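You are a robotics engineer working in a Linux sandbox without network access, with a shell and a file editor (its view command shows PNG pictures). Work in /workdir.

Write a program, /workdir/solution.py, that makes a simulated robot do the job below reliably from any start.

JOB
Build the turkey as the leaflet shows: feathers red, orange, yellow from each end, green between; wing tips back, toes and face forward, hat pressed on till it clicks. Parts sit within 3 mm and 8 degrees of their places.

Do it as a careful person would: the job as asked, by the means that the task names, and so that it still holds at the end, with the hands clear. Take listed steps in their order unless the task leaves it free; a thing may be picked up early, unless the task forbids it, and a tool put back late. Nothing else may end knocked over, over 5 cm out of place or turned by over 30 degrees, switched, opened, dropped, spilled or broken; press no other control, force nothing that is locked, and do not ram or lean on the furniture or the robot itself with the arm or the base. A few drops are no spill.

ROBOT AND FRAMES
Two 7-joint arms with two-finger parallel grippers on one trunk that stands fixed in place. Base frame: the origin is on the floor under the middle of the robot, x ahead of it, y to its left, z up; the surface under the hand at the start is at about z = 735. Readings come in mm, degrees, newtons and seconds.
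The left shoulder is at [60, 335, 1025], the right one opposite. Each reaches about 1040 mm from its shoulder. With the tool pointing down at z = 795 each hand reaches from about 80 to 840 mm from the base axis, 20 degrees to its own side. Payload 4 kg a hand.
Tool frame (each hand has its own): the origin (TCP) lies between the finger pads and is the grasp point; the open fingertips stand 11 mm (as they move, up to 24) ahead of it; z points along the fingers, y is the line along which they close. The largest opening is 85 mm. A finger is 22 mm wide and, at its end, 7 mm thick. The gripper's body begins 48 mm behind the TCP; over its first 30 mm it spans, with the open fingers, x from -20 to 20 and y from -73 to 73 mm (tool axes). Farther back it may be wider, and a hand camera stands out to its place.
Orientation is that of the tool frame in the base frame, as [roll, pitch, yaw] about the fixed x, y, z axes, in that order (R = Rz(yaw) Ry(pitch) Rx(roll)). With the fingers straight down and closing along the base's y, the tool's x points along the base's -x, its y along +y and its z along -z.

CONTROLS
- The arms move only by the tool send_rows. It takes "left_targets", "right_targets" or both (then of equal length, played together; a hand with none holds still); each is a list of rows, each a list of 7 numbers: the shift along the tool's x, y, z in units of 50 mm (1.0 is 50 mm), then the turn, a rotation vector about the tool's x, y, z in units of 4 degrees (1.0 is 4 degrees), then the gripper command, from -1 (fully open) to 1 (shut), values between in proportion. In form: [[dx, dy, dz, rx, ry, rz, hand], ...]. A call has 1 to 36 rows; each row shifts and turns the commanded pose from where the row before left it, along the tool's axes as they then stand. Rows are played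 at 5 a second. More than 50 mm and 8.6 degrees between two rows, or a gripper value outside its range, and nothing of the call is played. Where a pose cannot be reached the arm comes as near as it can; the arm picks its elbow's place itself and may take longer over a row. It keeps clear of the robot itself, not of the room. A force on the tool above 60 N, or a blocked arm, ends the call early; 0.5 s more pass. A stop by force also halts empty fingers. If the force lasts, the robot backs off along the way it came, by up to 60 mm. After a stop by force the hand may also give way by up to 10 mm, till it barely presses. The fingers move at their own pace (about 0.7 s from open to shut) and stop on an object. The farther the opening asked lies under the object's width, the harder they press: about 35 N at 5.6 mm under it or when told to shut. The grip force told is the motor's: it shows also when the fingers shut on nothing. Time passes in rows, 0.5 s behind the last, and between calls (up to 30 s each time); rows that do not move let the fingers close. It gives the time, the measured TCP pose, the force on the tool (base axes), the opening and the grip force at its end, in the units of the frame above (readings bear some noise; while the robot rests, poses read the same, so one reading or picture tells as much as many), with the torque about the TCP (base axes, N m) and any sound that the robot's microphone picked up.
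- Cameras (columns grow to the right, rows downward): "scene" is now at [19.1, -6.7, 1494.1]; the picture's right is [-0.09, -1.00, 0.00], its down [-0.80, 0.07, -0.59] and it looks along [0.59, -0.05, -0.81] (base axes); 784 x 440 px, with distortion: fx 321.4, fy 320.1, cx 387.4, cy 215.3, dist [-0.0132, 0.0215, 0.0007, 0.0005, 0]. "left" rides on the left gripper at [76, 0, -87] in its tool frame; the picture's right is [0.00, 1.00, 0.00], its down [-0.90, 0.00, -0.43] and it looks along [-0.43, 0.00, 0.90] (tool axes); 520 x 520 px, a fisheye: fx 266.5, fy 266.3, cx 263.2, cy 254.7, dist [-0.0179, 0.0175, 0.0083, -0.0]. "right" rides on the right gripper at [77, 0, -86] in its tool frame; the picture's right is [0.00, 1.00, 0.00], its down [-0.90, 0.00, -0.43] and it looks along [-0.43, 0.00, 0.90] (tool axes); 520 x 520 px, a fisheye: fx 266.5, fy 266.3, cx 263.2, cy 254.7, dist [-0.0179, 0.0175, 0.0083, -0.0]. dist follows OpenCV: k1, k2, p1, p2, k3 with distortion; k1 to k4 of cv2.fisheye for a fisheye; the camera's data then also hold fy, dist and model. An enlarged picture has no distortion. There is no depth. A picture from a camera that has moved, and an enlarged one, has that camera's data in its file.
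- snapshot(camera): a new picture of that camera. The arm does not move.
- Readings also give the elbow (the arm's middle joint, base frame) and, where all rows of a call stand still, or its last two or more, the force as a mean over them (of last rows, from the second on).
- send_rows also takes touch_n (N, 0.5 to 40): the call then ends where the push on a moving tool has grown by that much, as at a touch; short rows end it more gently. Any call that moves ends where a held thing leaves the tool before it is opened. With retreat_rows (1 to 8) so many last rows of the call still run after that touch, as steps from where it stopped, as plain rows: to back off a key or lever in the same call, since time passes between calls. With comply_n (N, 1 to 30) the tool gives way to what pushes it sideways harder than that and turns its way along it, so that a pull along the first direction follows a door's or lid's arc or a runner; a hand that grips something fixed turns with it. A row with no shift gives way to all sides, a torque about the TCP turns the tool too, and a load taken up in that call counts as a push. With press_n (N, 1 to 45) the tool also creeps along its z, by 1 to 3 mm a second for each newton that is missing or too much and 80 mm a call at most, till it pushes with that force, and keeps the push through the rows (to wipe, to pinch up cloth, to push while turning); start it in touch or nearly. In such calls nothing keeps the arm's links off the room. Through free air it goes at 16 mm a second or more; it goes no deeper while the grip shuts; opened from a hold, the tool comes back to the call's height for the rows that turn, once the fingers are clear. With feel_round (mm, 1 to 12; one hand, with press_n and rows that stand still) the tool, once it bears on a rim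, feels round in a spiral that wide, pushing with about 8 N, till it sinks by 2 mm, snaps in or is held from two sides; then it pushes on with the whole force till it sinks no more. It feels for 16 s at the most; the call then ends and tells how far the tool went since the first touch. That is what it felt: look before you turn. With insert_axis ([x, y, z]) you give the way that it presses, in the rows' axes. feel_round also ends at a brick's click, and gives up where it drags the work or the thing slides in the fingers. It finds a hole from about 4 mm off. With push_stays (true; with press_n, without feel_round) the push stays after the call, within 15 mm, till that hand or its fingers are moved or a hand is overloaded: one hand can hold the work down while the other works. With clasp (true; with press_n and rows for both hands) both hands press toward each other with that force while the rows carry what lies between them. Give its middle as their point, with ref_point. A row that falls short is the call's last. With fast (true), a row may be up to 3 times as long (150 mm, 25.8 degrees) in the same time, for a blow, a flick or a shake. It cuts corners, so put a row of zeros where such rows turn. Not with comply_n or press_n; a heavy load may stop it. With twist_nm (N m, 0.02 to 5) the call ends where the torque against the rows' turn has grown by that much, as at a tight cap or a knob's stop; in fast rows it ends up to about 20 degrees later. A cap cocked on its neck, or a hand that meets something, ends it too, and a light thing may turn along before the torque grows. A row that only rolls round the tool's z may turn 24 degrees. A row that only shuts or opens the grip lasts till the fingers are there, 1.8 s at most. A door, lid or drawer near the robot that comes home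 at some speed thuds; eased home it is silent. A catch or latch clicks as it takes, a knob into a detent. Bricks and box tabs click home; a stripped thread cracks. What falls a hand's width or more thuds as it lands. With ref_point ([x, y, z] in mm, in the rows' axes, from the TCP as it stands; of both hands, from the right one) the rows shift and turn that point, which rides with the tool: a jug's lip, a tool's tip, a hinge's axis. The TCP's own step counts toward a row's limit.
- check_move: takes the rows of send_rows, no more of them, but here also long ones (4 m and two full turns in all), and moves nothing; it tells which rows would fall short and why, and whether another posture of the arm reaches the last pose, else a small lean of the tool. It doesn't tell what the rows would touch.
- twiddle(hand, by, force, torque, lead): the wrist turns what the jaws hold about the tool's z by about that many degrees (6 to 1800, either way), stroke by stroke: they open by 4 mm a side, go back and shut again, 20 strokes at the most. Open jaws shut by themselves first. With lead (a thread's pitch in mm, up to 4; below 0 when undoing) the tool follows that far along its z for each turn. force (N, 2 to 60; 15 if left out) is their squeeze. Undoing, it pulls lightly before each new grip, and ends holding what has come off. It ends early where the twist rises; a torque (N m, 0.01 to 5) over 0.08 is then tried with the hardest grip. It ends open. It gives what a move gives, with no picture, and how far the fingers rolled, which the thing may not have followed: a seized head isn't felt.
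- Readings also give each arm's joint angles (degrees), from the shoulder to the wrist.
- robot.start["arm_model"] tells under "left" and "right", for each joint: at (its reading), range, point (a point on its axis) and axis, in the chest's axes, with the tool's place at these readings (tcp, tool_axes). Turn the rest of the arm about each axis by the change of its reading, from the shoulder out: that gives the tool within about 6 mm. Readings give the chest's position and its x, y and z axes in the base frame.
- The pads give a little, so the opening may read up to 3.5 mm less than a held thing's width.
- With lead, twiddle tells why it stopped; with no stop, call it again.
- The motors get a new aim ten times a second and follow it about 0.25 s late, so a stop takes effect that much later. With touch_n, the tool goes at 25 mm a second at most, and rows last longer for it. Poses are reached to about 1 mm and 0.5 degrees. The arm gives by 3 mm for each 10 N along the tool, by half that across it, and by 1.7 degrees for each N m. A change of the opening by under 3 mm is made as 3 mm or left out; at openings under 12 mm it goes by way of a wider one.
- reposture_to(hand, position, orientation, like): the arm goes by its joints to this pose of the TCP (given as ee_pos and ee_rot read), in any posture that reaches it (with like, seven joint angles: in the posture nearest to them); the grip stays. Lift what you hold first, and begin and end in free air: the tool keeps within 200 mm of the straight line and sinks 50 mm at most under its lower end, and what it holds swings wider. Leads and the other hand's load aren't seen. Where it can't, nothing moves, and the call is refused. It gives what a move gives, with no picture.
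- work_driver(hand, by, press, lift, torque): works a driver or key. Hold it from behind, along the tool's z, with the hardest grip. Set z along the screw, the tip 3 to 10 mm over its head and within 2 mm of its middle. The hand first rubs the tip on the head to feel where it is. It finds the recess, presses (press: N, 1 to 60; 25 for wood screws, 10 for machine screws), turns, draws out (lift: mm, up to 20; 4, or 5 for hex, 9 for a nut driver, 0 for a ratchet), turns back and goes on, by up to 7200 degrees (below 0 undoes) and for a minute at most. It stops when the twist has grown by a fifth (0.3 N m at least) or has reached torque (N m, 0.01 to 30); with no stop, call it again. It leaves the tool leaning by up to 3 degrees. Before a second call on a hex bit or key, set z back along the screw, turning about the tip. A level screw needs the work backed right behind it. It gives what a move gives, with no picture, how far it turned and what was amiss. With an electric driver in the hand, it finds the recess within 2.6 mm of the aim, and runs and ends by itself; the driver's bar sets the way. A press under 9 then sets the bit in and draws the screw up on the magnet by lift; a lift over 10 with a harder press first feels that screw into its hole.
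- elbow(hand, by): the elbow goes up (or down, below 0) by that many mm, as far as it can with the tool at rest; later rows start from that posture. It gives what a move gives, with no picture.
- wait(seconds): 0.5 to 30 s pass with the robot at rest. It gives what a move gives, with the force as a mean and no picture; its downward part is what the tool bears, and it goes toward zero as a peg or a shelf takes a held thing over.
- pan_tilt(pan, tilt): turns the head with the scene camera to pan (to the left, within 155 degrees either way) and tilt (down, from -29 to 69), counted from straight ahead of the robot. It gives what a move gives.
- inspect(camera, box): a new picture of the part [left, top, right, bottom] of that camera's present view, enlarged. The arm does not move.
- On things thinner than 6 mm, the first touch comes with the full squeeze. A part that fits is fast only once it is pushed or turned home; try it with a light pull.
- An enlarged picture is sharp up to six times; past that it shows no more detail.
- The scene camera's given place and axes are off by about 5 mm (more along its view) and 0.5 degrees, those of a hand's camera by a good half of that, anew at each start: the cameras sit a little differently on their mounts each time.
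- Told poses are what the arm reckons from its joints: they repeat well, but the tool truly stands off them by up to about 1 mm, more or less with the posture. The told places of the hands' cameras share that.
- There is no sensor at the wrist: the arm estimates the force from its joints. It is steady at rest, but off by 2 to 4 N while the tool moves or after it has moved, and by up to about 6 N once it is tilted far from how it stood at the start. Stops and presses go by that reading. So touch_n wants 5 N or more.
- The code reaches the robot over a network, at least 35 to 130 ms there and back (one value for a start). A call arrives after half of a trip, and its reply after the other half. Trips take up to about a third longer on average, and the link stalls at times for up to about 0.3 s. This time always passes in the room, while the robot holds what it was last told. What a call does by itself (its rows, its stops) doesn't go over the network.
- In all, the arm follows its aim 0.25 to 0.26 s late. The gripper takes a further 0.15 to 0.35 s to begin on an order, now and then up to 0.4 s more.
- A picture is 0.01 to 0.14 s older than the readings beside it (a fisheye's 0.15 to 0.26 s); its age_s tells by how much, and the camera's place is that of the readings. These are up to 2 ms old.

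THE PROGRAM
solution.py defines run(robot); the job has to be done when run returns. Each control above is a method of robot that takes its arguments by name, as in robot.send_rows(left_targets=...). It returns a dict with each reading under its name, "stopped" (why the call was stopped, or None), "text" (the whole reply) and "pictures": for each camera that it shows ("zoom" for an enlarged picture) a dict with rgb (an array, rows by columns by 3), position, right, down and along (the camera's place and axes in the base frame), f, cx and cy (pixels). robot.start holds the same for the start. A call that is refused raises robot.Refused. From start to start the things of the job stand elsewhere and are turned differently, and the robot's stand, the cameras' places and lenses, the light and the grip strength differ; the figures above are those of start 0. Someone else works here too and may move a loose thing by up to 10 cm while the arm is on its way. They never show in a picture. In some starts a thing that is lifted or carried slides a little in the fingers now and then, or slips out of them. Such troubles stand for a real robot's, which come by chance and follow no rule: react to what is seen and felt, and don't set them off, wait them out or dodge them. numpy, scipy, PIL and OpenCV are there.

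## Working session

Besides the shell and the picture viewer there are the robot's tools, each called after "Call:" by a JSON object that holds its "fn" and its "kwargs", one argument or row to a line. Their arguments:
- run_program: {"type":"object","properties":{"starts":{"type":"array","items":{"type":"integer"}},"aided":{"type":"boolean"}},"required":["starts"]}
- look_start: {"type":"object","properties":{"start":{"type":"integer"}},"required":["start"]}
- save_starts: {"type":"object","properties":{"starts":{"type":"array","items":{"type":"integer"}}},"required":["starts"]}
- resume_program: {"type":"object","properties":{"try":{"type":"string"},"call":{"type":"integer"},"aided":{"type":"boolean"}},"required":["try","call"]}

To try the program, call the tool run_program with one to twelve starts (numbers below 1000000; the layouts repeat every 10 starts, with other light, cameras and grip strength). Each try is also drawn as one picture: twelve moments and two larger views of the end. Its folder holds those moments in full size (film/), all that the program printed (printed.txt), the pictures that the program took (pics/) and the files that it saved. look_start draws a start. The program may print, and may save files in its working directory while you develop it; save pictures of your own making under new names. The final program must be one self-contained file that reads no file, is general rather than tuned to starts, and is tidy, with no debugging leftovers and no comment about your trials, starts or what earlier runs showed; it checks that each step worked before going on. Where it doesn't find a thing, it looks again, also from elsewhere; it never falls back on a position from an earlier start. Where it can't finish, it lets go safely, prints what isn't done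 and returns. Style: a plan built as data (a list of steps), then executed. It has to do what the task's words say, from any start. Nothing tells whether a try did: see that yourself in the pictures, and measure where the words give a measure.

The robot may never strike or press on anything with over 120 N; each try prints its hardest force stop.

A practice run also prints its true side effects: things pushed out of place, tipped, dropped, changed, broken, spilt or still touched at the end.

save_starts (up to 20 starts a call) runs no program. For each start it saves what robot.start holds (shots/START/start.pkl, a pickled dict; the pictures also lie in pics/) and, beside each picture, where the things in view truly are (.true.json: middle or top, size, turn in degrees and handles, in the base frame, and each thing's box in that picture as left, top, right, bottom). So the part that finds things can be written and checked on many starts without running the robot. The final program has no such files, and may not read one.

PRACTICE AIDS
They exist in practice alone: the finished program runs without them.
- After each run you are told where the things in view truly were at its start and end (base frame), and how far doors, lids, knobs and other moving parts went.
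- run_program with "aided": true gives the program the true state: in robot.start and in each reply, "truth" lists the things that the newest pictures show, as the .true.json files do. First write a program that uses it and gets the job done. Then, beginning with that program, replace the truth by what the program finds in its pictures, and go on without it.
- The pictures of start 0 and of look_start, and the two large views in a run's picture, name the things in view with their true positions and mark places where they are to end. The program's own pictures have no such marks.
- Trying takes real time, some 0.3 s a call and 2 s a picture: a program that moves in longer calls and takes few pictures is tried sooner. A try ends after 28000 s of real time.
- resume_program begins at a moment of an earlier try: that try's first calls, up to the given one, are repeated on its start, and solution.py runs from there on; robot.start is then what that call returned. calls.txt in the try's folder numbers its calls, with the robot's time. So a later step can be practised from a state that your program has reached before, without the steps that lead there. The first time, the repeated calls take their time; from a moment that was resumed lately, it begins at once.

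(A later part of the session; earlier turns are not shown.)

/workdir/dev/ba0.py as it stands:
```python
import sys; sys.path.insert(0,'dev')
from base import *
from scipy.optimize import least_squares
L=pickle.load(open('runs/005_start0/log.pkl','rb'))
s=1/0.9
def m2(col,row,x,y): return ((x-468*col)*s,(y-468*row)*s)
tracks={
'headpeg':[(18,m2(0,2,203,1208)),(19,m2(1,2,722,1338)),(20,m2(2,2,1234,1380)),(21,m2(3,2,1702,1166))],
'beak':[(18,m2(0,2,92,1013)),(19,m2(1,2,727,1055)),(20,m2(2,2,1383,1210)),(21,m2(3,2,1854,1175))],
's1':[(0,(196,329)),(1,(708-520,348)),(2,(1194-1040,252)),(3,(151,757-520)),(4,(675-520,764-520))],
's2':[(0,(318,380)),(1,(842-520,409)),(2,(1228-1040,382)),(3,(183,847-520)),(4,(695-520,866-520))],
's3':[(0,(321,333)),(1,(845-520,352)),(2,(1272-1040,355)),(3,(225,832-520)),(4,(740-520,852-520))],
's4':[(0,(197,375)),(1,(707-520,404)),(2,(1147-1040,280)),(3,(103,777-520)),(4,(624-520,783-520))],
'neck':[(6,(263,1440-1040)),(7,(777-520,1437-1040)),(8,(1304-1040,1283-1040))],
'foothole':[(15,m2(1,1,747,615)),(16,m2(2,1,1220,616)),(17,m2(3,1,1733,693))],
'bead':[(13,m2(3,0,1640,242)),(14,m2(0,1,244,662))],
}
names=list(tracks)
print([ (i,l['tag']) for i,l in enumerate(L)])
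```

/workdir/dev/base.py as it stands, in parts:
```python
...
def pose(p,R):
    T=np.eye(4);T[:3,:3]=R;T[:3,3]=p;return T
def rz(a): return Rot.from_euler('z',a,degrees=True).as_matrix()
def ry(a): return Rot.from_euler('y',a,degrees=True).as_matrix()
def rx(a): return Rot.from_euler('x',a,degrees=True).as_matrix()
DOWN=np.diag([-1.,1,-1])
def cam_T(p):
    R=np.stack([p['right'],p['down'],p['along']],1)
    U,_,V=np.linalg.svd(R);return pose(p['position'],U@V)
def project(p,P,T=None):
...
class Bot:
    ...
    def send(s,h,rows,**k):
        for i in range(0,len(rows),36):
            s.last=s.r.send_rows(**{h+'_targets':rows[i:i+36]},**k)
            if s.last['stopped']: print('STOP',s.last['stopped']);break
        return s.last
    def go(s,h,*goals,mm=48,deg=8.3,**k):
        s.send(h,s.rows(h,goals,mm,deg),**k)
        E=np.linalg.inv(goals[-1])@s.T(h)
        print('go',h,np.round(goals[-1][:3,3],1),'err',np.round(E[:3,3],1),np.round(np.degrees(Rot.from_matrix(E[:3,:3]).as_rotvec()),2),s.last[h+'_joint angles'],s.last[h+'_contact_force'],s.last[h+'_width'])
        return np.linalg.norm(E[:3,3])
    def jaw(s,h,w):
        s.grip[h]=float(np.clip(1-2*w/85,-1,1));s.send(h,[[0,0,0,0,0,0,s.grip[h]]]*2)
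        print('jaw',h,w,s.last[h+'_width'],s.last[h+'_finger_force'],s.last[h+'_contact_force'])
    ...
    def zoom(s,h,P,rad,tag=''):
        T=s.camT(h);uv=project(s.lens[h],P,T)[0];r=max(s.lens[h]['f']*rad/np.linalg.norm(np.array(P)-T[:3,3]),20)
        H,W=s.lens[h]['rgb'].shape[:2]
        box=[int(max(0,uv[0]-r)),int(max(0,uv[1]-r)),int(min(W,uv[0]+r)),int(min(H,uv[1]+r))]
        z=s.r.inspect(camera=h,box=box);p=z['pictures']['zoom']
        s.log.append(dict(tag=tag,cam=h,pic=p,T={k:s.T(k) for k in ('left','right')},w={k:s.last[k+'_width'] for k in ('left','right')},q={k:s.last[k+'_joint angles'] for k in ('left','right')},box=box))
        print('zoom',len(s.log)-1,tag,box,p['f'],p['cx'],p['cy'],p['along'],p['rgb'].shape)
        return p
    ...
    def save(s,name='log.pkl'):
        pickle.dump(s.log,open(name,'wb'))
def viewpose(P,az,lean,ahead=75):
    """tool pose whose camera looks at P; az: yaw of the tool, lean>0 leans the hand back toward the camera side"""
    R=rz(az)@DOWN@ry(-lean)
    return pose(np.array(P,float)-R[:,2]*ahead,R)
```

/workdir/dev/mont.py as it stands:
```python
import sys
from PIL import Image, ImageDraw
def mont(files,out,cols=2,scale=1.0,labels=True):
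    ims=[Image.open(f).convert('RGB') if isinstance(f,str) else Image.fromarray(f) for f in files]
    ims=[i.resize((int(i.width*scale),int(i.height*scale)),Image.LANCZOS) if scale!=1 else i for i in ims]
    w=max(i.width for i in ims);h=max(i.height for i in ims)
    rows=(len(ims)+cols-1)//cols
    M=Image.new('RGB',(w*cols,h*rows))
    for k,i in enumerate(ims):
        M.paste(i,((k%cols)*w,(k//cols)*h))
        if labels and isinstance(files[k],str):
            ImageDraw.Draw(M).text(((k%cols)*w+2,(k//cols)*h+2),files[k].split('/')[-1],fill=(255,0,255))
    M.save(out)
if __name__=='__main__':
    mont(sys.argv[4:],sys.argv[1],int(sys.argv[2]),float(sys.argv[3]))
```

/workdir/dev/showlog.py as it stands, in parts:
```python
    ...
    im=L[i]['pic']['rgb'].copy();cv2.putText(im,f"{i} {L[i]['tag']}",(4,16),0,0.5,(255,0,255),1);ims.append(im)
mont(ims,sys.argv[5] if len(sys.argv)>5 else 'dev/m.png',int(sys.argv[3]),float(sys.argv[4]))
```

```bash
cd /workdir; cat >> dev/ba0.py <<'EOF'
tracks['neck']=[(7,(263,1440-1040)),(8,(777-520,1437-1040)),(9,(1304-1040,1283-1040))]
def camT(l,m): return cam_T(l['pic'])@pose(m[:3],Rot.from_rotvec(np.radians(m[3:6])).as_matrix())
def res(x):
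    r=[]
    for k,n in enumerate(names):
        for i,uv in tracks[n]:
            r+=list(project(L[i]['pic'],x[6+3*k:9+3*k],camT(L[i],x))[0]-uv)
    return np.r_[np.array(r)/2,x[:3]/3,x[3:6]/0.3,(x[6+3*names.index('foothole')+2]-745)/0.3]
x0=np.r_[np.zeros(6),np.array([[403,-325,790],[395,-335,760],[645,-124,754],[672,-67,754],[645,-67,754],[672,-124,754],[433,-39,813],[660,-235,745],[466,-225,753]]).ravel()]
o=least_squares(res,x0,loss='soft_l1');print(o.x[:6].round(2));print(dict(zip(names,o.x[6:].reshape(-1,3).round(1).tolist())));print(np.abs(o.fun).round(1))
np.save('dev/mount_r0.npy',o.x[:6])
def rectify(l,m,O,U,V,ext,ppm=10):
    us=np.arange(ext[0],ext[1],1/ppm);vs=np.arange(ext[3],ext[2],-1/ppm)
    uu,vv=np.meshgrid(us,vs);P=np.array(O)+uu[...,None]*np.array(U)+vv[...,None]*np.array(V)
    uv=project(l['pic'],P.reshape(-1,3),camT(l,m)).reshape(*uu.shape,2).astype(np.float32)
    im=cv2.remap(l['pic']['rgb'],uv[...,0],uv[...,1],cv2.INTER_CUBIC)
    im=(255*(im/255.)**0.6).astype(np.uint8)
    ov=im.copy()
    for u in range(int(np.ceil(ext[0]/5))*5,int(ext[1]),5):
        x=int((u-ext[0])*ppm);cv2.line(ov,(x,0),(x,im.shape[0]),(0,0,255),1)
    for v in range(int(np.ceil(ext[2]/5))*5,int(ext[3]),5):
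        y=int((ext[3]-v)*ppm);cv2.line(ov,(0,y),(im.shape[1],y),(0,0,255),1)
    im=cv2.addWeighted(im,0.75,ov,0.25,0)
    for u in range(int(np.ceil(ext[0]/10))*10,int(ext[1]),10): cv2.putText(im,str(u),(int((u-ext[0])*ppm),12),0,0.4,(255,0,255),1)
    for v in range(int(np.ceil(ext[2]/10))*10,int(ext[3]),10): cv2.putText(im,str(v),(0,int((ext[3]-v)*ppm)),0,0.4,(255,0,255),1)
    return im
from mont import mont
m=o.x[:6];Z=[0,0,1]
def ax(a): return rz(a)[:,0],rz(a)[:,1]
ims=[]
X,Y=ax(65);fh=o.x[6+3*names.index('foothole'):][:3]
ims.append(rectify(L[16],m,[fh[0],fh[1],745],X,Y,[-30,30,-45,15]))
X,Y=ax(126);ims.append(rectify(L[11],m,np.array([526,-227,735])+6*Y,X,Z,[-30,30,-10,50]))
X,Y=ax(108);ims.append(rectify(L[7],m,np.array([433,-39,735])+18*Y,X,Z,[-50,50,-10,90],6))
X,Y=ax(-46);hp=o.x[6:9];ims.append(rectify(L[19],m,np.array([hp[0],hp[1],735])-12*Y,X,Z,[-30,30,-2,58]))
ims.append(rectify(L[23],m,[611,-462,743],*ax(-8),[-30,30,-30,30]))
X,Y=ax(-92);ims.append(rectify(L[1],m,[613,-93,755],X,Y,[-100,100,-100,100],3))
mont(ims,'dev/m.png',3)
EOF
python3 dev/ba0.py
```

```text
[(0, 'log'), (1, 'log'), (2, 'log'), (3, 'log'), (4, 'log'), (5, 'full'), (6, 'body'), (7, 'body'), (8, 'body'), (9, 'body'), (10, 'wing'), (11, 'wing'), (12, 'wing'), (13, 'bead'), (14, 'bead'), (15, 'foot'), (16, 'foot'), (17, 'foot'), (18, 'head'), (19, 'head'), (20, 'head'), (21, 'head'), (22, 'collar'), (23, 'collar'), (24, 'hat'), (25, 'hat')]
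[ 1.84  5.69 -9.17  0.59 -0.43 -0.5 ]
{'headpeg': [401.8, -324.0, 796.3], 'beak': [383.9, -341.8, 765.4], 's1': [647.8, -125.0, 755.7], 's2': [675.3, -66.6, 755.1], 's3': [650.0, -65.9, 754.4], 's4': [672.8, -126.1, 756.3], 'neck': [433.1, -38.9, 812.7], 'foothole': [657.5, -224.4, 744.9], 'bead': [465.9, -224.7, 754.1]}
[0.9 0.7 2.4 0.3 1.2 0.8 0.9 0.2 0.1 0.  1.  0.1 0.4 0.2 0.4 0.9 0.6 0.5
 0.9 0.9 0.7 0.4 0.9 0.5 0.4 1.1 1.2 0.1 0.6 0.5 1.  1.1 0.5 0.4 0.  0.9
 0.8 0.3 0.4 0.4 0.8 0.8 0.8 0.3 0.2 1.2 1.  0.4 0.4 0.8 0.5 1.6 1.2 0.3
 0.4 1.2 0.1 0.3 1.7 0.3 0.9 0.1 0.3 0.4 0.2 0.  0.2 1.3 3.3 0.  3.5 0.
 0.6 1.9 3.1 2.  1.4 1.7 0.4]
```

View /workdir/dev/m.png

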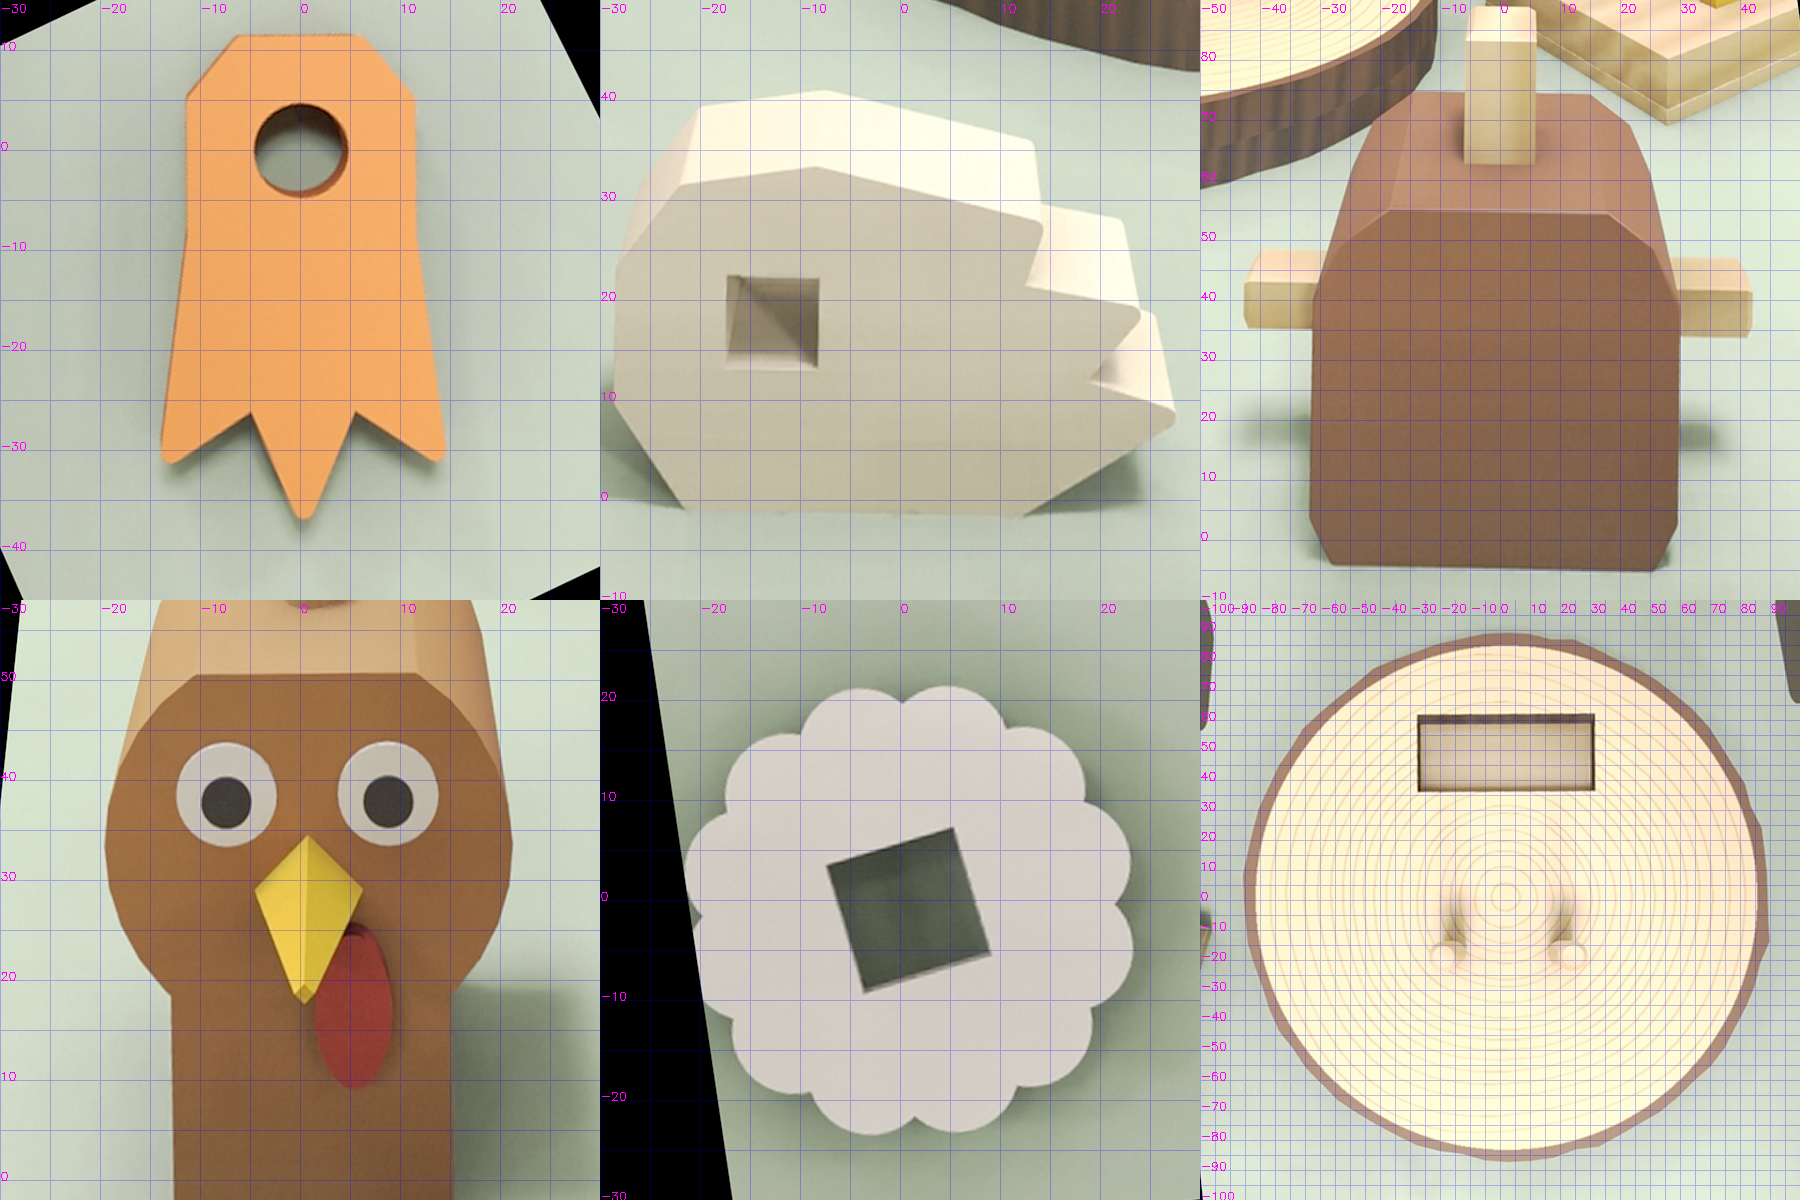

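```bash
cd /workdir; cat > src/a_geometry.py <<'EOF'
"""Builds the table turkey as its leaflet shows.

Every part is a small polygon model.  Parts are found by matching the models' edges to
camera pictures, carried over on paths that are checked against the arm's joints and the
things on the table, lined up with their places by eye, and pushed home by feel.
Lengths are in mm, angles in degrees; a pose is a 4 x 4 matrix.
"""
import itertools
import math
from dataclasses import dataclass, field

import cv2
import numpy as np
from scipy.spatial.transform import Rotation

# ----------------------------------------------------------------------------- poses

UP = np.array([0.0, 0.0, 1.0])


def shift(x=0.0, y=0.0, z=0.0):
    pose = np.eye(4)
    pose[:3, 3] = x, y, z
    return pose


def turn(x=0.0, y=0.0, z=0.0):
    """The rotation by a rotation vector in degrees."""
    pose = np.eye(4)
    pose[:3, :3] = cv2.Rodrigues(np.radians(np.array([x, y, z], float)))[0]
    return pose


def nudge(vector):
    """The pose made of a shift and a rotation vector."""
    return shift(*vector[:3]) @ turn(*vector[3:])


def difference(start, end):
    """The nudge, in the axes of start, that leads to end."""
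    step = inverse(start) @ end
    return np.r_[step[:3, 3], Rotation.from_matrix(step[:3, :3]).as_rotvec(degrees=True)]


def inverse(pose):
    back = np.eye(4)
    back[:3, :3] = pose[:3, :3].T
    back[:3, 3] = -pose[:3, :3].T @ pose[:3, 3]
    return back


def apply(pose, points):
    return np.asarray(points, float) @ pose[:3, :3].T + pose[:3, 3]


def placed(pose, position):
    """The pose's orientation at another position."""
    moved = pose.copy()
    moved[:3, 3] = position
    return moved


def heading(pose):
    return math.degrees(math.atan2(pose[1, 0], pose[0, 0]))


def wrap(angle):
    return (angle + 180.0) % 360.0 - 180.0


def norm(vectors):
    return np.linalg.norm(vectors, axis=-1)


def unit(vectors):
    return vectors / np.maximum(norm(vectors), 1e-12)[..., None]


EOF
cat > src/b_mesh.py <<'EOF'
# ----------------------------------------------------------------------------- polygon models


def triangulate(points, normal):
    """Cuts a plane polygon into triangles by clipping ears."""
    def left_of(a, b, c):
        return np.cross(points[b] - points[a], points[c] - points[a]) @ normal

    rest, triangles = list(range(len(points))), []
    while len(rest) > 3:
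        for k in range(len(rest)):
            a, b, c = rest[k - 2], rest[k - 1], rest[k]
            others = [i for i in rest if i not in (a, b, c)]
            covered = (left_of(a, b, others) > 0) & (left_of(b, c, others) > 0) & (left_of(c, a, others) > 0)
            if left_of(a, b, c) >= 0 and not covered.any():
                break
        triangles.append((a, b, c))
        rest.remove(b)
    return triangles + [tuple(rest)]


def loft(rings, colour):
    """A solid through a stack of polygons, each counter-clockwise seen from the next."""
    rings = np.array(rings, float)
    count, n = rings.shape[:2]
    faces = [[r * n + i, r * n + (i + 1) % n, (r + 1) * n + (i + 1) % n, (r + 1) * n + i]
             for r in range(count - 1) for i in range(n)]
    faces += [list(range(n - 1, -1, -1)), list(range((count - 1) * n, count * n))]
    return rings.reshape(-1, 3), faces, colour


def level(outline, z):
    return [(x, y, z) for x, y in outline]


def prism(outline, low, high, colour):
    return loft([level(outline, low), level(outline, high)], colour)


def patch(outline, z, colour):
    """A flat mark that faces up: a hole's mouth or paint."""
    return np.array(level(outline, z + 0.02)), [list(range(len(outline)))], colour


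def moved(piece, pose):
    return (apply(pose, piece[0]), *piece[1:])


def circle(radius, x=0.0, y=0.0, n=24):
    return [(x + radius * math.cos(a), y + radius * math.sin(a)) for a in np.arange(n) * 2 * math.pi / n]


def rectangle(width, depth, x=0.0, y=0.0):
    return [(x + i * width / 2, y + j * depth / 2) for i, j in ((-1, -1), (1, -1), (1, 1), (-1, 1))]


def mirrored(half):
    """A whole outline from its right half, given from the bottom up."""
    return list(half) + [(-x, y) for x, y in reversed(half) if x > 0]


def lathe(profile, colour, n=24):
    return loft([level(circle(radius, n=n), z) for radius, z in profile], colour)


def square_peg(width, depth, low, high, chamfer, colour):
    tip = rectangle(width - 2 * chamfer, depth - 2 * chamfer)
    return loft([level(rectangle(width, depth), low), level(rectangle(width, depth), high - chamfer),
                 level(tip, high)], colour)


class Mesh:
    """Pieces joined into one rigid model, with the edges that can show in a picture."""

    def __init__(self, pieces):
        self.pieces = pieces
        self.vertices = np.concatenate([piece[0] for piece in pieces])
        normals, colours, triangles, owners, edges, first = [], [], [], [], {}, 0
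        for points, faces, colour in pieces:
            for face in faces:
                corners = points[face]
                normal = unit(np.cross(corners, np.roll(corners, -1, 0)).sum(0))
                index = [first + i for i in face]
                for triangle in triangulate(corners, normal):
                    triangles.append([index[i] for i in triangle])
                    owners.append(len(normals))
                for a, b in zip(index, index[1:] + index[:1]):
                    edges.setdefault((min(a, b), max(a, b)), []).append(len(normals))
                normals.append(normal)
                colours.append(colour)
            first += len(points)
        self.normals, self.colours = np.array(normals), np.array(colours)
        self.triangles, self.owners = np.array(triangles), np.array(owners)
        self.edges = np.array(list(edges))
        self.sides = np.array([(faces[0], faces[-1]) for faces in edges.values()])
        self.rims = self.sides[:, 0] == self.sides[:, 1]
        self.creases = (self.normals[self.sides[:, 0]] * self.normals[self.sides[:, 1]]).sum(1) < 0.72
        low, high = self.vertices.min(0), self.vertices.max(0)
        self.middle, self.size = (low + high) / 2, high - low
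        self.radius = norm(self.vertices - self.middle).max()

    def depths(self, eye, rays):
        """Where each ray from the eye first meets the model, in ray lengths, and on which face."""
        corners = self.vertices[self.triangles] - eye
        offsets = (corners[:, 0] * self.normals[self.owners]).sum(1)
        front = offsets < -1e-6
        corners, offsets, owners = corners[front], offsets[front], self.owners[front]
        depth, face = np.full(len(rays), np.inf), np.zeros(len(rays), int)
        centre = self.middle - eye
        near = np.flatnonzero(norm(np.cross(unit(rays), centre)) < self.radius)
        if len(near) and len(owners):
            inside = np.ones((len(near), len(owners)), bool)
            for k in range(3):
                inside &= rays[near] @ np.cross(corners[:, k], corners[:, k - 1]).T >= 0
            hits = np.where(inside, offsets / np.minimum(rays[near] @ self.normals[owners].T, -1e-12), np.inf)
            depth[near], face[near] = hits.min(1), owners[hits.argmin(1)]
        return depth, face

    def surface(self, spacing):
        """Points all over the model, about that far apart."""
        points = [self.vertices]
        for a, b, c in self.vertices[self.triangles]:
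            n = math.ceil(max(norm(b - a), norm(c - a), norm(c - b)) / spacing * 1.5)
            u, v = (grid.ravel() / n for grid in np.mgrid[:n + 1, :n + 1])
            points.append((a + np.outer(u, b - a) + np.outer(v, c - a))[u + v <= 1.0001])
        points = np.concatenate(points)
        return points[np.unique(np.round(points / spacing), axis=0, return_index=True)[1]]


EOF
cat > dev/shapefit.py <<'EOF'
"""fit shape parameters to logged close-ups"""
import sys,pickle
sys.path.insert(0,'dev')
exec(open('src/a_geometry.py').read());exec(open('src/b_mesh.py').read())
from base import cam_T
from mont import mont
STAND=turn(90,0,0)  # outline (x,y) -> (x,z); z -> -y
def slab(outline,t,c): return moved(prism(outline,-t/2,t/2,c),STAND)
def tip(p): return p
def m_log(p):
    P=[prism(circle(p['R'],n=64),p['h']-0.01,p['h'],'wood'),patch(rectangle(p['sw'],p['sd'],0,p['sy']),p['h'],'hole')]
    for s in (-1,1): P.append(moved(lathe([(p['pr'],p['h']),(p['pr'],p['ph']-p['pc']),(p['pr']-p['pc2'],p['ph'])],'wood',16),shift(s*p['px'],p['py'])))
    return P
def m_foot(p):
    h=[(0,p['y0']),(p['x1'],p['y1']),(p['x2'],p['y2']),(p['x3'],p['y3']),(p['x4'],p['y4']),(p['x5'],p['y5']),(p['x5'],p['y6']),(p['x7'],p['y7'])]
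    return [prism(mirrored(h),0,10,'orange'),patch(circle(p['r']),10,'hole')]
def m_bead(p):
    return [lathe([(p['r0'],0),(p['r1'],2),(p['r2'],5),(p['r3'],9),(p['r2'],13),(p['r1'],16),(p['r0'],18)],'yellow'),patch(circle(p['r']),18,'hole')]
def m_wing(p):
    o=[(p[f'x{i}'],p[f'z{i}'] if i>1 else 0) for i in range(14)]
    h=patch(rectangle(p['hw'],p['hw'],0,p['hz']),6,'hole')
    h2=patch(rectangle(p['hw'],p['hw'],0,-p['hz']),6,'hole')
    return [slab(o,12,'cream'),moved(h,STAND),moved(h2,turn(-90,0,0))]
def m_body(p):
    h=[(p['x0'],0),(p['w'],p['z1']),(p['w'],p['z2']),(p['x3'],p['z3']),(p['x4'],p['h'])]
    P=[slab(mirrored(h),36,'brown'),square_peg(p['nw'],p['nw'],p['h'],78,p['nc'],'wood')]
    for s in (-1,1): P.append(moved(square_peg(p['sw'],p['sw'],p['w'],44,p['sc'],'wood'),shift(0,0,p['sz'])@turn(0,90*s,0)))
    P.append(moved(patch([(p['bx']*x,p['bz']+p['by']*y) for x,y in circle(1)],18.1,'cream'),STAND))
    for s in (-1,1): P.append(moved(patch(circle(p['hr'],s*p['hx']),0,'hole'),turn(180,0,0)))
    return P
def m_head(p):
    h=[(p['nw'],0),(p['nw'],p['z1'])]+[(p[f'x{i}'],p[f'z{i}']) for i in range(2,7)]+[(p['x7'],p['h'])]
    P=[slab(mirrored(h),p['t'],'tan'),lathe([(p['pr'],p['h']),(p['pr'],p['ph']-p['pc']),(p['pr']-p['pc2'],p['ph'])],'wood',16)]
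    for s in (-1,1):
        P.append(moved(patch(circle(p['er'],s*p['ex'],p['ez']),p['t']/2+p['eh'],'white'),STAND))
    d=lambda a,b,z,y:[(0,z-b,y),(a,z,y),(0,z+b,y),(-a,z,y)]
    P.append(moved(loft([d(p['bw'],p['bh'],p['bz'],p['t']/2),d(1,1,p['bz2'],p['t']/2+p['bl'])],'yellow'),STAND))
    P.append(moved(patch(rectangle(p['hw'],p['hw']),0,'hole'),turn(180,0,0)))
    return P
def m_collar(p):
    o=[]
    for k in range(12):
        a=math.radians(30*k+p['ph'])
        # scallop circle centre at c, radius r, up to the notch
        c,r=p['c'],p['r'];t=math.radians(15);rn=c*math.cos(t)+math.sqrt(r*r-(c*math.sin(t))**2);b=math.atan2(rn*math.sin(t),rn*math.cos(t)-c)
        o+=[(c*math.cos(a)+r*math.cos(a+u),c*math.sin(a)+r*math.sin(a+u)) for u in np.linspace(-b,b,5)[:-1]]
    return [prism(o,0,p['h'],'white'),patch(rectangle(p['hw'],p['hw']),p['h'],'hole')]
def m_hat(p):
    return [lathe([(p['br'],0),(p['br'],p['bh'])],'black'),lathe([(p['r0'],p['bh']),(p['r0'],p['z0'])],'orange'),lathe([(p['r1'],p['z0']),(p['r2'],p['h'])],'black'),moved(patch(circle(p['hr']),0,'hole'),turn(180,0,0))]
def m_block(p):
    h=[(p['tw'],0),(p['tw'],p['z1']),(p['x2'],p['z2']),(p['x3'],p['z3'])]+[(p['R']*math.cos(a),p['cz']+p['R']*math.sin(a)) for a in np.radians(np.linspace(0,90,13))]
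    h[-1]=(0,h[-1][1])
    P=[slab(mirrored(h),24,'brown')]
    for k in range(-3,4): P.append(moved(patch(rectangle(p['sw'],p['sd']),p['R'],'hole'),shift(0,0,p['cz'])@turn(0,k*p['da'],0)))
    return P
def m_feather(p):
    h=[(p['sw']-0.8,0),(p['sw'],1),(p['sw'],p['z1'])]+[(p[f'x{i}'],p[f'z{i}']) for i in range(2,7)]+[(0,96)]
    return [slab(mirrored(h),6,'yellow')]
def m_rack(p):
    P=[prism(rectangle(p['w'],p['d']),0,p['h'],'wood')]
    return P
def samples(mesh,T,C,f,shape,cx,cy,occ=(),step=5):
    eye=apply(inverse(T),C[:3,3]);V=mesh.vertices
    a,b=V[mesh.edges[:,0]],V[mesh.edges[:,1]]
    front=((eye-a)[:,None]*mesh.normals[mesh.sides]).sum(2)>0
    keep=(front[:,0]!=front[:,1])|(front.all(1)&(mesh.rims|mesh.creases))
    M=inverse(C)@T
    def pr(P): Q=apply(M,P);return Q[:,:2]/Q[:,2:]*f+[cx,cy]
    ln=norm(pr(a)-pr(b))*keep;cum=np.r_[0,np.cumsum(ln)];s=np.arange(step/2,cum[-1],step)
    e=np.searchsorted(cum,s)-1;t=(s-cum[e])/ln[e]
    P=a[e]+(b-a)[e]*t[:,None];rays=P-eye
    ok=(1-mesh.depths(eye,rays)[0])*norm(rays)<0.4
    for m2,T2 in occ:
        X=inverse(T2)@T;ok&=(1-m2.depths(apply(X,eye),rays@X[:3,:3].T)[0])*norm(rays)<0.4
    uv=pr(P);ok&=(uv>4).all(1)&(uv[:,0]<shape[1]-5)&(uv[:,1]<shape[0]-5)
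    d=unit(pr(b[e])-pr(a[e]));n=np.stack([-d[:,1],d[:,0]],1)
    sil=(front[:,0]!=front[:,1])|mesh.rims
    return e[ok],t[ok],uv[ok],n[ok],sil[e][ok]
def search(img,uv,n,R):
    s=np.arange(-R-2,R+2.01,0.5);tg=np.stack([n[:,1],-n[:,0]],1)
    prof=0
    for o in (-1.5,0,1.5):
        xy=((uv+o*tg)[:,None]+s[None,:,None]*n[:,None]).astype(np.float32)
        prof=prof+cv2.remap(img,xy[...,0],xy[...,1],cv2.INTER_LINEAR,borderMode=cv2.BORDER_REPLICATE)/3
    g=norm(prof[:,2:]-prof[:,:-2]);s=s[1:-1];lum=prof.mean(2).mean(1,keepdims=True)
    pk=(g[:,1:-1]>g[:,:-2])&(g[:,1:-1]>=g[:,2:])
    st=g[:,1:-1]/(lum+40)
    sc=np.where(pk&(st>0.02),np.minimum(st,0.15)*np.exp(-0.5*(s[1:-1]/(R*0.6))**2),0)
    k=sc.argmax(1);i=np.arange(len(k));a,b,c=g[i,k],g[i,k+1],g[i,k+2]
    off=s[k+1]+0.25*(a-c)/np.minimum(a-2*b+c,-1e-9)
    return off,np.where(sc[i,k]>0,np.minimum(st[i,k]/0.08,1),0)
def pads(w):
    tipz=11+math.sqrt(57.1**2-(w/2-5.5)**2)-43.5
    return Mesh([prism(rectangle(23,7,0,s*(w/2+3.5)),tipz-38,tipz+0.5,'grey') for s in (-1,1)]+[prism(rectangle(24,30,0,s*(w/2+16)),tipz-80,tipz-25,'grey') for s in (-1,1)]+[prism(rectangle(16,10,0,s*(w/2+12)),tipz-38,tipz-6,'grey') for s in (-1,1)])
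def run(objs,mounts,iters=(14,10,7,5,4,3,3,2,2,2),fixmount=False,viewsig=(0.6,0.12)):
    """objs: dicts name,build,p,free(sigma dict),insts=[dict(T, sig, views=[log entries], hand)]"""
    for R in iters:
        idx={};x0=[];sig=[]
        def var(key,val,sg):
            if key not in idx: idx[key]=len(x0);x0.extend(val);sig.extend(sg)
            return idx[key]
        rows=[]
        for o in objs:
            o.setdefault('p0',dict(o['p']));mesh=Mesh(o['build'](o['p']));names=[k for k in o['p'] if k not in o.get('fixed',())]
            ip=var(o['name'],[o['p'][k]-o['p0'][k] for k in names],[1.5]*len(names));o['ip']=ip;o['names']=names
            dV=np.array([(np.concatenate([q[0] for q in o['build']({**o['p'],k:o['p'][k]+1e-3})])-mesh.vertices)/1e-3 for k in names]).reshape(len(names),len(mesh.vertices),3)
            for j,I in enumerate(o['insts']):
                I.setdefault('x',np.zeros(6));I['ii']=ii=var((o['name'],j),I['x'],I['sig'])
                for l in I['views']:
                    l.setdefault('x',np.zeros(6));p=l['pic'];l.setdefault('img',cv2.GaussianBlur(p['rgb'].astype(np.float32),(0,0),0.8))
                    im=var(l['cam'],mounts[l['cam']],[1e-3]*6 if fixmount else [3,3,3,.4,.4,.4]);l['iv']=iv=var(id(l),l['x'],[viewsig[0]]*3+[viewsig[1]]*3)
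                    C=cam_T(p)@nudge(mounts[l['cam']])@shift(0,0,120)@nudge(l['x'])@shift(0,0,-120)
                    T=(l['T'][I['hand']] if I.get('hand') else np.eye(4))@I['T']@nudge(I['x'])
                    occ=[(pads(l['w'][h]),l['T'][h]) for h in ('left','right')] if not o.get('nopads') else []
                    e,t,uv,n,sil=samples(mesh,T,C,p['f'],p['rgb'].shape,p['cx'],p['cy'],occ)
                    if len(e)==0: continue
                    off,w=search(l['img'],uv,n,R)
                    i0,i1=mesh.edges[e].T;P=mesh.vertices[i0]*(1-t[:,None])+mesh.vertices[i1]*t[:,None]
                    M=inverse(C)@T;Q=apply(M,P)
                    g=np.c_[n,-(n*Q[:,:2]).sum(1)/Q[:,2]]*p['f']/Q[:,2:]
                    gl=g@M[:3,:3];k=math.pi/180
                    Js=((dV[:,i0]*(1-t[:,None])+dV[:,i1]*t[:,None])*gl).sum(2).T
                    w=w*np.where(sil,1,0.5)/(1+(off/(0.35*R))**2)**2
                    rows.append((off,w,[(ip,Js),(ii,np.c_[gl,np.cross(P,gl)*k]),(im,-np.c_[g,np.cross(Q,g)*k]),(iv,-np.c_[g,np.cross(Q-[0,0,120],g)*k])]))
                    l.setdefault('draw',{})[(o['name'],j)]=(uv,off,w,n)
        N=len(x0);x0=np.array(x0,float);sig=np.array(sig,float);H=np.diag(1/sig**2);b=-x0/sig**2
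        for off,w,blocks in rows:
            J=np.zeros((len(off),N))
            for i,B in blocks: J[:,i:i+B.shape[1]]+=B
            w=w/(0.4*R+0.7)**2;H+=J.T@(J*w[:,None]);b+=J.T@(w*off)
        dx=np.linalg.solve(H,b);sd=np.sqrt(np.diag(np.linalg.inv(H)))
        done=set()
        for o in objs:
            o['sd']={}
            for i,k in enumerate(o['names']): o['p'][k]+=dx[o['ip']+i];o['sd'][k]=sd[o['ip']+i]
            for I in o['insts']:
                I['x']=I['x']+dx[I['ii']:I['ii']+6]
                for l in I['views']:
                    if id(l) not in done: l['x']=l['x']+dx[l['iv']:l['iv']+6];done.add(id(l))
        for c in mounts:
            if c in idx: mounts[c]=mounts[c]+dx[idx[c]:idx[c]+6]
    for o in objs:
        print(o['name'],' '.join(f"{k}={v:.2f}"+(f"({o['sd'][k]:.1f})" if k in o['sd'] and o['sd'][k]>0.15 else '') for k,v in o['p'].items()))
        for I in o['insts']:
            T=I['T']@nudge(I['x']);print('    at',T[:3,3].round(1),round(heading(T),1),'x',I['x'].round(1),'view corr',[ (round(float(norm(l['x'][:3])),1),round(float(norm(l['x'][3:])),2)) for l in I['views']])
    print({k:v.round(2) for k,v in mounts.items()})
def draw(views,out,cols=4,scale=0.9):
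    ims=[]
    for l in views:
        im=cv2.resize(l['pic']['rgb'],None,fx=2,fy=2)
        for uv,off,w,n in l.get('draw',{}).values():
            for p,o,ww in zip(uv,off,w): cv2.circle(im,(int(p[0]*2+.5),int(p[1]*2+.5)),2,(0,0,255) if ww>0.15 and abs(o)<1 else (255,0,0),-1)
        ims.append(im)
    mont(ims,out,cols,scale/2)
EOF
cat > dev/sf1.py <<'EOF'
exec(open('dev/shapefit.py').read())
L=pickle.load(open('runs/005_start0/log.pkl','rb'))
def at(x,y,a): return shift(x,y,735)@turn(0,0,a)
S=[3,3,0.05,0.02,0.02,3]
def inst(T,v): return dict(T=T,sig=S,views=[L[i] for i in v])
mounts={'right':np.array([1.0,3,-4,0,0,0])}
log=dict(name='log',build=m_log,p=dict(R=83,h=20,sw=58,sd=25,sy=48,pr=4,ph=66,pc=2,pc2=1,px=17,py=-16),fixed=['ph'],insts=[inst(at(613,-93,-92),range(5))])
run([log],mounts,iters=(25,20,14,10,7,5,4,3,3,2,2))
draw(L[:5],'dev/m.png',3)
EOF
python3 dev/sf1.py
```

```text
log R=81.93(0.7) h=19.50(0.5) sw=58.04(0.5) sd=25.29(0.2) sy=47.20(0.4) pr=4.00 ph=66.00 pc=2.54(0.6) pc2=0.99(0.2) px=17.40(0.2) py=-17.96(0.2)
    at [612.7 -94.4 735. ] -92.7 x [ 1.4 -0.3 -0.   0.  -0.  -0.7] view corr [(0.9, 0.14), (0.5, 0.09), (0.9, 0.05), (1.4, 0.19), (1.9, 0.11)]
{'right': array([ 0.32,  3.13, -2.91,  0.31, -0.17,  0.37])}
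```

View /workdir/dev/m.png

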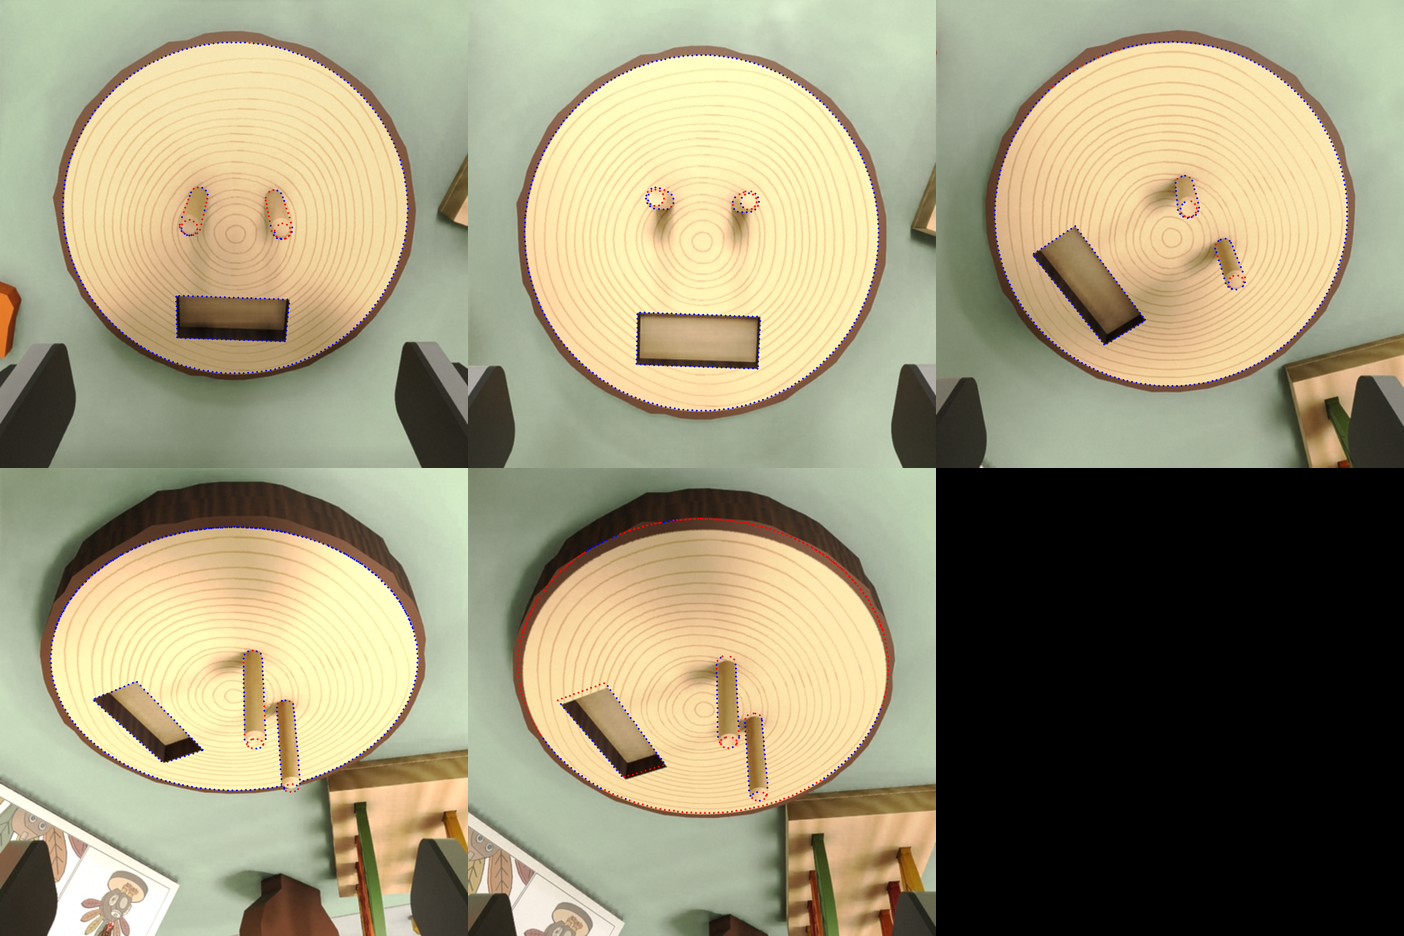

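```bash
cd /workdir; cat dev/base.py > solution.py; cat >> solution.py <<'EOF'
def run(robot):
    b=Bot(robot)
    try: work(b)
    finally: b.save()
def hop(b,h,G,z=900):
    A=b.T(h).copy();A[2,3]=max(A[2,3],z);B=G.copy();B[2,3]=max(B[2,3],z)
    b.go(h,A,B,G)
def still(b,s=0.6):
    b.last=b.r.wait(seconds=s)
def show(b,h,tag): print(tag,b.last['time_s'],b.last[h+'_ee_pos'],b.last[h+'_ee_rot'],b.last[h+'_contact_force'])
def work(b):
    b.go('left',pose([450,400,1050],DOWN))
    h='right'
    b.go(h,pose([500,-200,900],DOWN));show(b,h,'arrive')
    for i in range(3): still(b,0.5);show(b,h,'wait')
    for i in range(3): b.send(h,[[0,0,0,0,0,0,-1]]);show(b,h,'zero')
    for d in [0.3,0.3,0.3,-0.3,-0.3,-0.3,1,1,-1,-1,3,-3]:
        b.send(h,[[0,d/50,0,0,0,0,-1]]);show(b,h,f'dy {d}')
    for d in [0.3,0.3,0.3,-0.3,-0.3,-0.3,1,1,-1,-1]:
        b.send(h,[[0,0,d/50,0,0,0,-1]]);show(b,h,f'dz {d}')
    for i in range(3):
        b.send(h,[[0,0,-0.8,0,0,0,-1]]);show(b,h,'up');b.send(h,[[0,0,0.8,0,0,0,-1]]);show(b,h,'down');still(b);show(b,h,'wait')
    for i in range(2):
        b.send(h,[[0,0,-0.8,0,0,0,-1]]);show(b,h,'up');b.send(h,[[0,0,0.1,0,0,0,-1]]*8);show(b,h,'slow down');still(b);show(b,h,'wait')
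    for w in (85,50,24,8,0):
        b.jaw(h,w);still(b);b.zoom(h,b.T(h)[:3,3],max(w*0.5+22,35),'pads')
    b.jaw(h,85)
    for name,P,rad,views in [
        ('log',[613,-93,765],95,[(0,0,110),(0,30,120),(-45,20,110),(-90,10,110),(30,25,120)]),
        ('body',[433,-39,775],55,[(18,35,100),(-72,20,100),(-162,10,100),(-207,20,100),(-252,20,100)]),
        ('head',[402,-324,765],40,[(-225,25,85),(-135,25,85),(-45,25,85),(0,35,85),(45,35,85)]),
        ('bead',[466,-225,744],20,[(0,35,75),(-90,10,70),(-180,0,70)]),
        ('wing',[526,-227,751],36,[(-144,15,80),(-54,10,80),(0,10,80),(36,35,80)]),
        ('foot',[668,-229,740],32,[(0,0,70),(-40,20,70),(30,30,70)]),
        ('collar',[611,-462,740],30,[(0,0,75),(0,35,75),(-70,10,75)]),
        ('hat',[684,-506,748],28,[(0,0,80),(0,40,85),(-60,20,85)]),
        ]:
        for az,lean,ahead in views:
            G=viewpose(P,az,lean,ahead)
            e=hop(b,h,G);still(b)
            b.zoom(h,P,rad,name)
    b.go(h,pose([500,-350,1050],DOWN))
    h='left'
    for w in (85,24,0):
        b.jaw(h,w);still(b);b.zoom(h,b.T(h)[:3,3],max(w*0.5+22,35),'pads')
    b.jaw(h,85)
    for name,P,rad,views in [
        ('log',[613,-93,765],95,[(0,15,120),(-40,25,130)]),
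        ('rack',[595,105,790],110,[(-19,35,140),(0,0,130),(71,0,140)]),
        ('feather',[552,75,790],55,[(-19,50,110),(-19,25,110),(20,30,110)]),
        ('block',[709,172,800],70,[(15,0,110),(35,30,130),(75,10,120)]),
        ]:
        for az,lean,ahead in views:
            hop(b,h,viewpose(P,az,lean,ahead),930);still(b)
            b.zoom(h,P,rad,name)
    # the left gripper seen by the right camera
    b.go(h,pose([600,200,1050],DOWN));b.go(h,pose([600,50,950],DOWN))
    Q=np.array([600,50,1030.])
    R=rx(90)@DOWN;b.go('right',pose(Q+[77-40,-250,0],R@ry(-10)));
    for az,w in [(0,85),(90,85),(90,40),(90,12),(0,12),(180,24)]:
        b.jaw(h,w);b.go(h,pose([600,50,950],rz(az)@DOWN));still(b);b.zoom('right',Q,120,'gripper')
EOF
```

```text
(no output)
```

Call:
{"fn": "run_program", "kwargs": {
  "starts": [0]
}}

```text
start 0: the program ran to its end; ended at 269 s after 225 calls; force stops 0; side effects: none; picture: runs/007_start0/film.png
truly, at the start (base frame, mm): log slice middle [613.0, -93.0, 768.0], turned -92.0 degrees; tail block middle [709.0, 172.0, 789.0], turned -75.0 degrees; tail feather middle [567.0, 117.0, 788.0], turned -109.0 degrees; tail feather middle [613.0, 77.0, 788.0], turned -109.0 degrees; tail feather middle [552.0, 75.0, 788.0], turned -109.0 degrees; tail feather middle [598.0, 36.0, 788.0], turned -109.0 degrees; tail feather middle [641.0, 161.0, 788.0], turned -109.0 degrees; tail feather middle [581.0, 158.0, 788.0], turned -109.0 degrees; tail feather middle [627.0, 119.0, 788.0], turned -109.0 degrees; turkey foot middle [670.0, -230.0, 740.0], turned 65.0 degrees; leg bead middle [904.0, -368.0, 744.0], turned 94.0 degrees; turkey wing middle [526.0, -227.0, 751.0], turned 126.0 degrees; turkey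 foot middle [707.0, -429.0, 740.0], turned -26.0 degrees; leg bead middle [466.0, -225.0, 744.0], turned -2.0 degrees; turkey wing middle [635.0, -283.0, 751.0], turned -18.0 degrees; turkey body middle [433.0, -39.0, 774.0], turned 108.0 degrees
truly, at the end (base frame, mm): log slice middle [613.0, -93.0, 768.0], turned -92.0 degrees; tail block middle [709.0, 172.0, 789.0], turned -75.0 degrees; tail feather middle [567.0, 117.0, 788.0], turned -109.0 degrees; tail feather middle [613.0, 77.0, 788.0], turned -109.0 degrees; tail feather middle [552.0, 75.0, 788.0], turned -109.0 degrees; tail feather middle [598.0, 36.0, 788.0], turned -109.0 degrees; tail feather middle [641.0, 161.0, 788.0], turned -109.0 degrees; tail feather middle [581.0, 158.0, 788.0], turned -109.0 degrees; tail feather middle [627.0, 119.0, 788.0], turned -109.0 degrees; turkey foot middle [670.0, -230.0, 740.0], turned 65.0 degrees; turkey wing middle [526.0, -227.0, 751.0], turned 126.0 degrees; turkey foot middle [707.0, -429.0, 740.0], turned -26.0 degrees; leg bead middle [466.0, -225.0, 744.0], turned -2.0 degrees; turkey wing middle [635.0, -283.0, 751.0], turned -18.0 degrees; turkey body middle [433.0, -39.0, 774.0], turned 108.0 degrees; frilled collar middle [613.0, -462.0, 739.0], turned -82.0 degrees
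 700.5 257.3 327.3 [ 0.4201  0.1108 -0.9006] (520, 520, 3)
go left [655.8 134.7 912.6] err [-0.6 -0.8 -0.6] [-0.15  0.4  -0.09] [5.6, 52.2, -51.7, 77.4, 71.8, 75.2, 75.3] [-1.2, 1.6, -2.3] 85.2
zoom 48 block [183, 145, 345, 307] 776.2 257.0 355.9 [ 0.6705  0.4728 -0.5718] (520, 520, 3)
go left [703.6 151.9 918.2] err [ 0.3  0.5 -0.6] [-0.  -0.1 -0. ] [8.3, 64.5, -51.2, 35.3, 54.3, 94.9, 70.5] [-1.1, 1.6, 0.0] 85.2
zoom 49 block [179, 145, 348, 314] 742.0 258.9 341.5 [ 0.1535  0.5634 -0.8118] (520, 520, 3)
go left [ 600.  200. 1050.] err [ 0.3  0.6 -0.1] [ 0.1 -0.1  0. ] [-12.4, 50.7, -74.6, 55.6, 49.5, 100.7, 138.3] [0.1, 0.9, -1.5] 85.2
go left [600.  50. 950.] err [-0.2 -0.6  1.5] [-0.4  0.  -0.1] [5.6, 59.9, -68.4, 53.9, 53.9, 92.6, 125.6] [0.4, 1.9, -1.0] 85.2
go right [ 637. -200. 1030.] err [-0.2 -1.2  0.2] [ 0.2  0.1 -0. ] [-47.0, 106.8, -115.4, 82.3, 37.5, 55.9, 153.4] [3.1, -0.8, -0.8] 85.2
jaw left 85 85.2 0.0 [0.0, 0.3, -0.9]
go left [600.  50. 950.] err [-0.5  0.3 -0.8] [ 0.2 -0.1  0. ] [5.0, 59.7, -68.7, 54.2, 53.6, 92.2, 125.8] [-0.3, -0.4, -2.7] 85.2
zoom 50 gripper [167, 35, 363, 231] 486.5 254.6 563.2 [ 0.5807  0.8141 -0.005 ] (520, 520, 3)
jaw left 85 85.2 0.0 [-0.2, 0.2, -2.9]
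go left [600.  50. 950.] err [-0.6  0.4  0.3] [-0.2 -0.2 -0.1] [8.1, 54.8, -53.8, 54.2, 41.3, 87.2, 40.9] [-0.7, 0.9, -0.8] 85.2
zoom 51 gripper [167, 35, 363, 231] 486.5 254.6 563.2 [ 0.5806  0.8141 -0.005 ] (520, 520, 3)
jaw left 40 40.4 0.0 [-0.7, 0.8, -0.9]
go left [600.  50. 950.] err [0.4 0.3 0.2] [-0.1 -0.2  0.1] [8.2, 54.8, -53.8, 54.0, 41.3, 87.2, 41.1] [-0.8, 0.7, -1.0] 40.4
zoom 52 gripper [167, 35, 363, 231] 486.5 254.6 563.2 [ 0.5806  0.8141 -0.005 ] (520, 520, 3)
jaw left 12 12.4 0.1 [0.4, -0.4, -1.3]
go left [600.  50. 950.] err [0.4 0.4 0.3] [ 0.4 -0.1 -0.4] [8.0, 54.4, -53.7, 54.9, 41.4, 86.4, 40.2] [-0.6, 0.3, -1.7] 12.4
zoom 53 gripper [167, 35, 363, 231] 486.5 254.6 563.2 [ 0.5806  0.8141 -0.005 ] (520, 520, 3)
jaw left 12 12.4 0.0 [-0.6, 0.2, -1.9]
go left [600.  50. 950.] err [ 0.  -0.1  0.1] [-0.1  0.1  0.3] [5.2, 60.0, -69.1, 53.9, 54.0, 92.6, 126.1] [0.6, 0.9, -1.7] 12.4
zoom 54 gripper [167, 35, 363, 231] 486.5 254.6 563.2 [ 0.5806  0.8142 -0.005 ] (520, 520, 3)
jaw left 24 24.4 0.1 [0.5, 1.0, -1.5]
go left [600.  50. 950.] err [-0.9 -0.4  0.1] [ 2.700e-01  1.000e-02 -1.225e+02] [7.0, 79.2, -116.0, 54.2, 96.3, 117.5, 175.2] [-0.4, 1.3, -1.7] 24.4
zoom 55 gripper [167, 35, 363, 231] 486.5 254.6 563.2 [ 0.5806  0.8141 -0.005 ] (520, 520, 3)
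```

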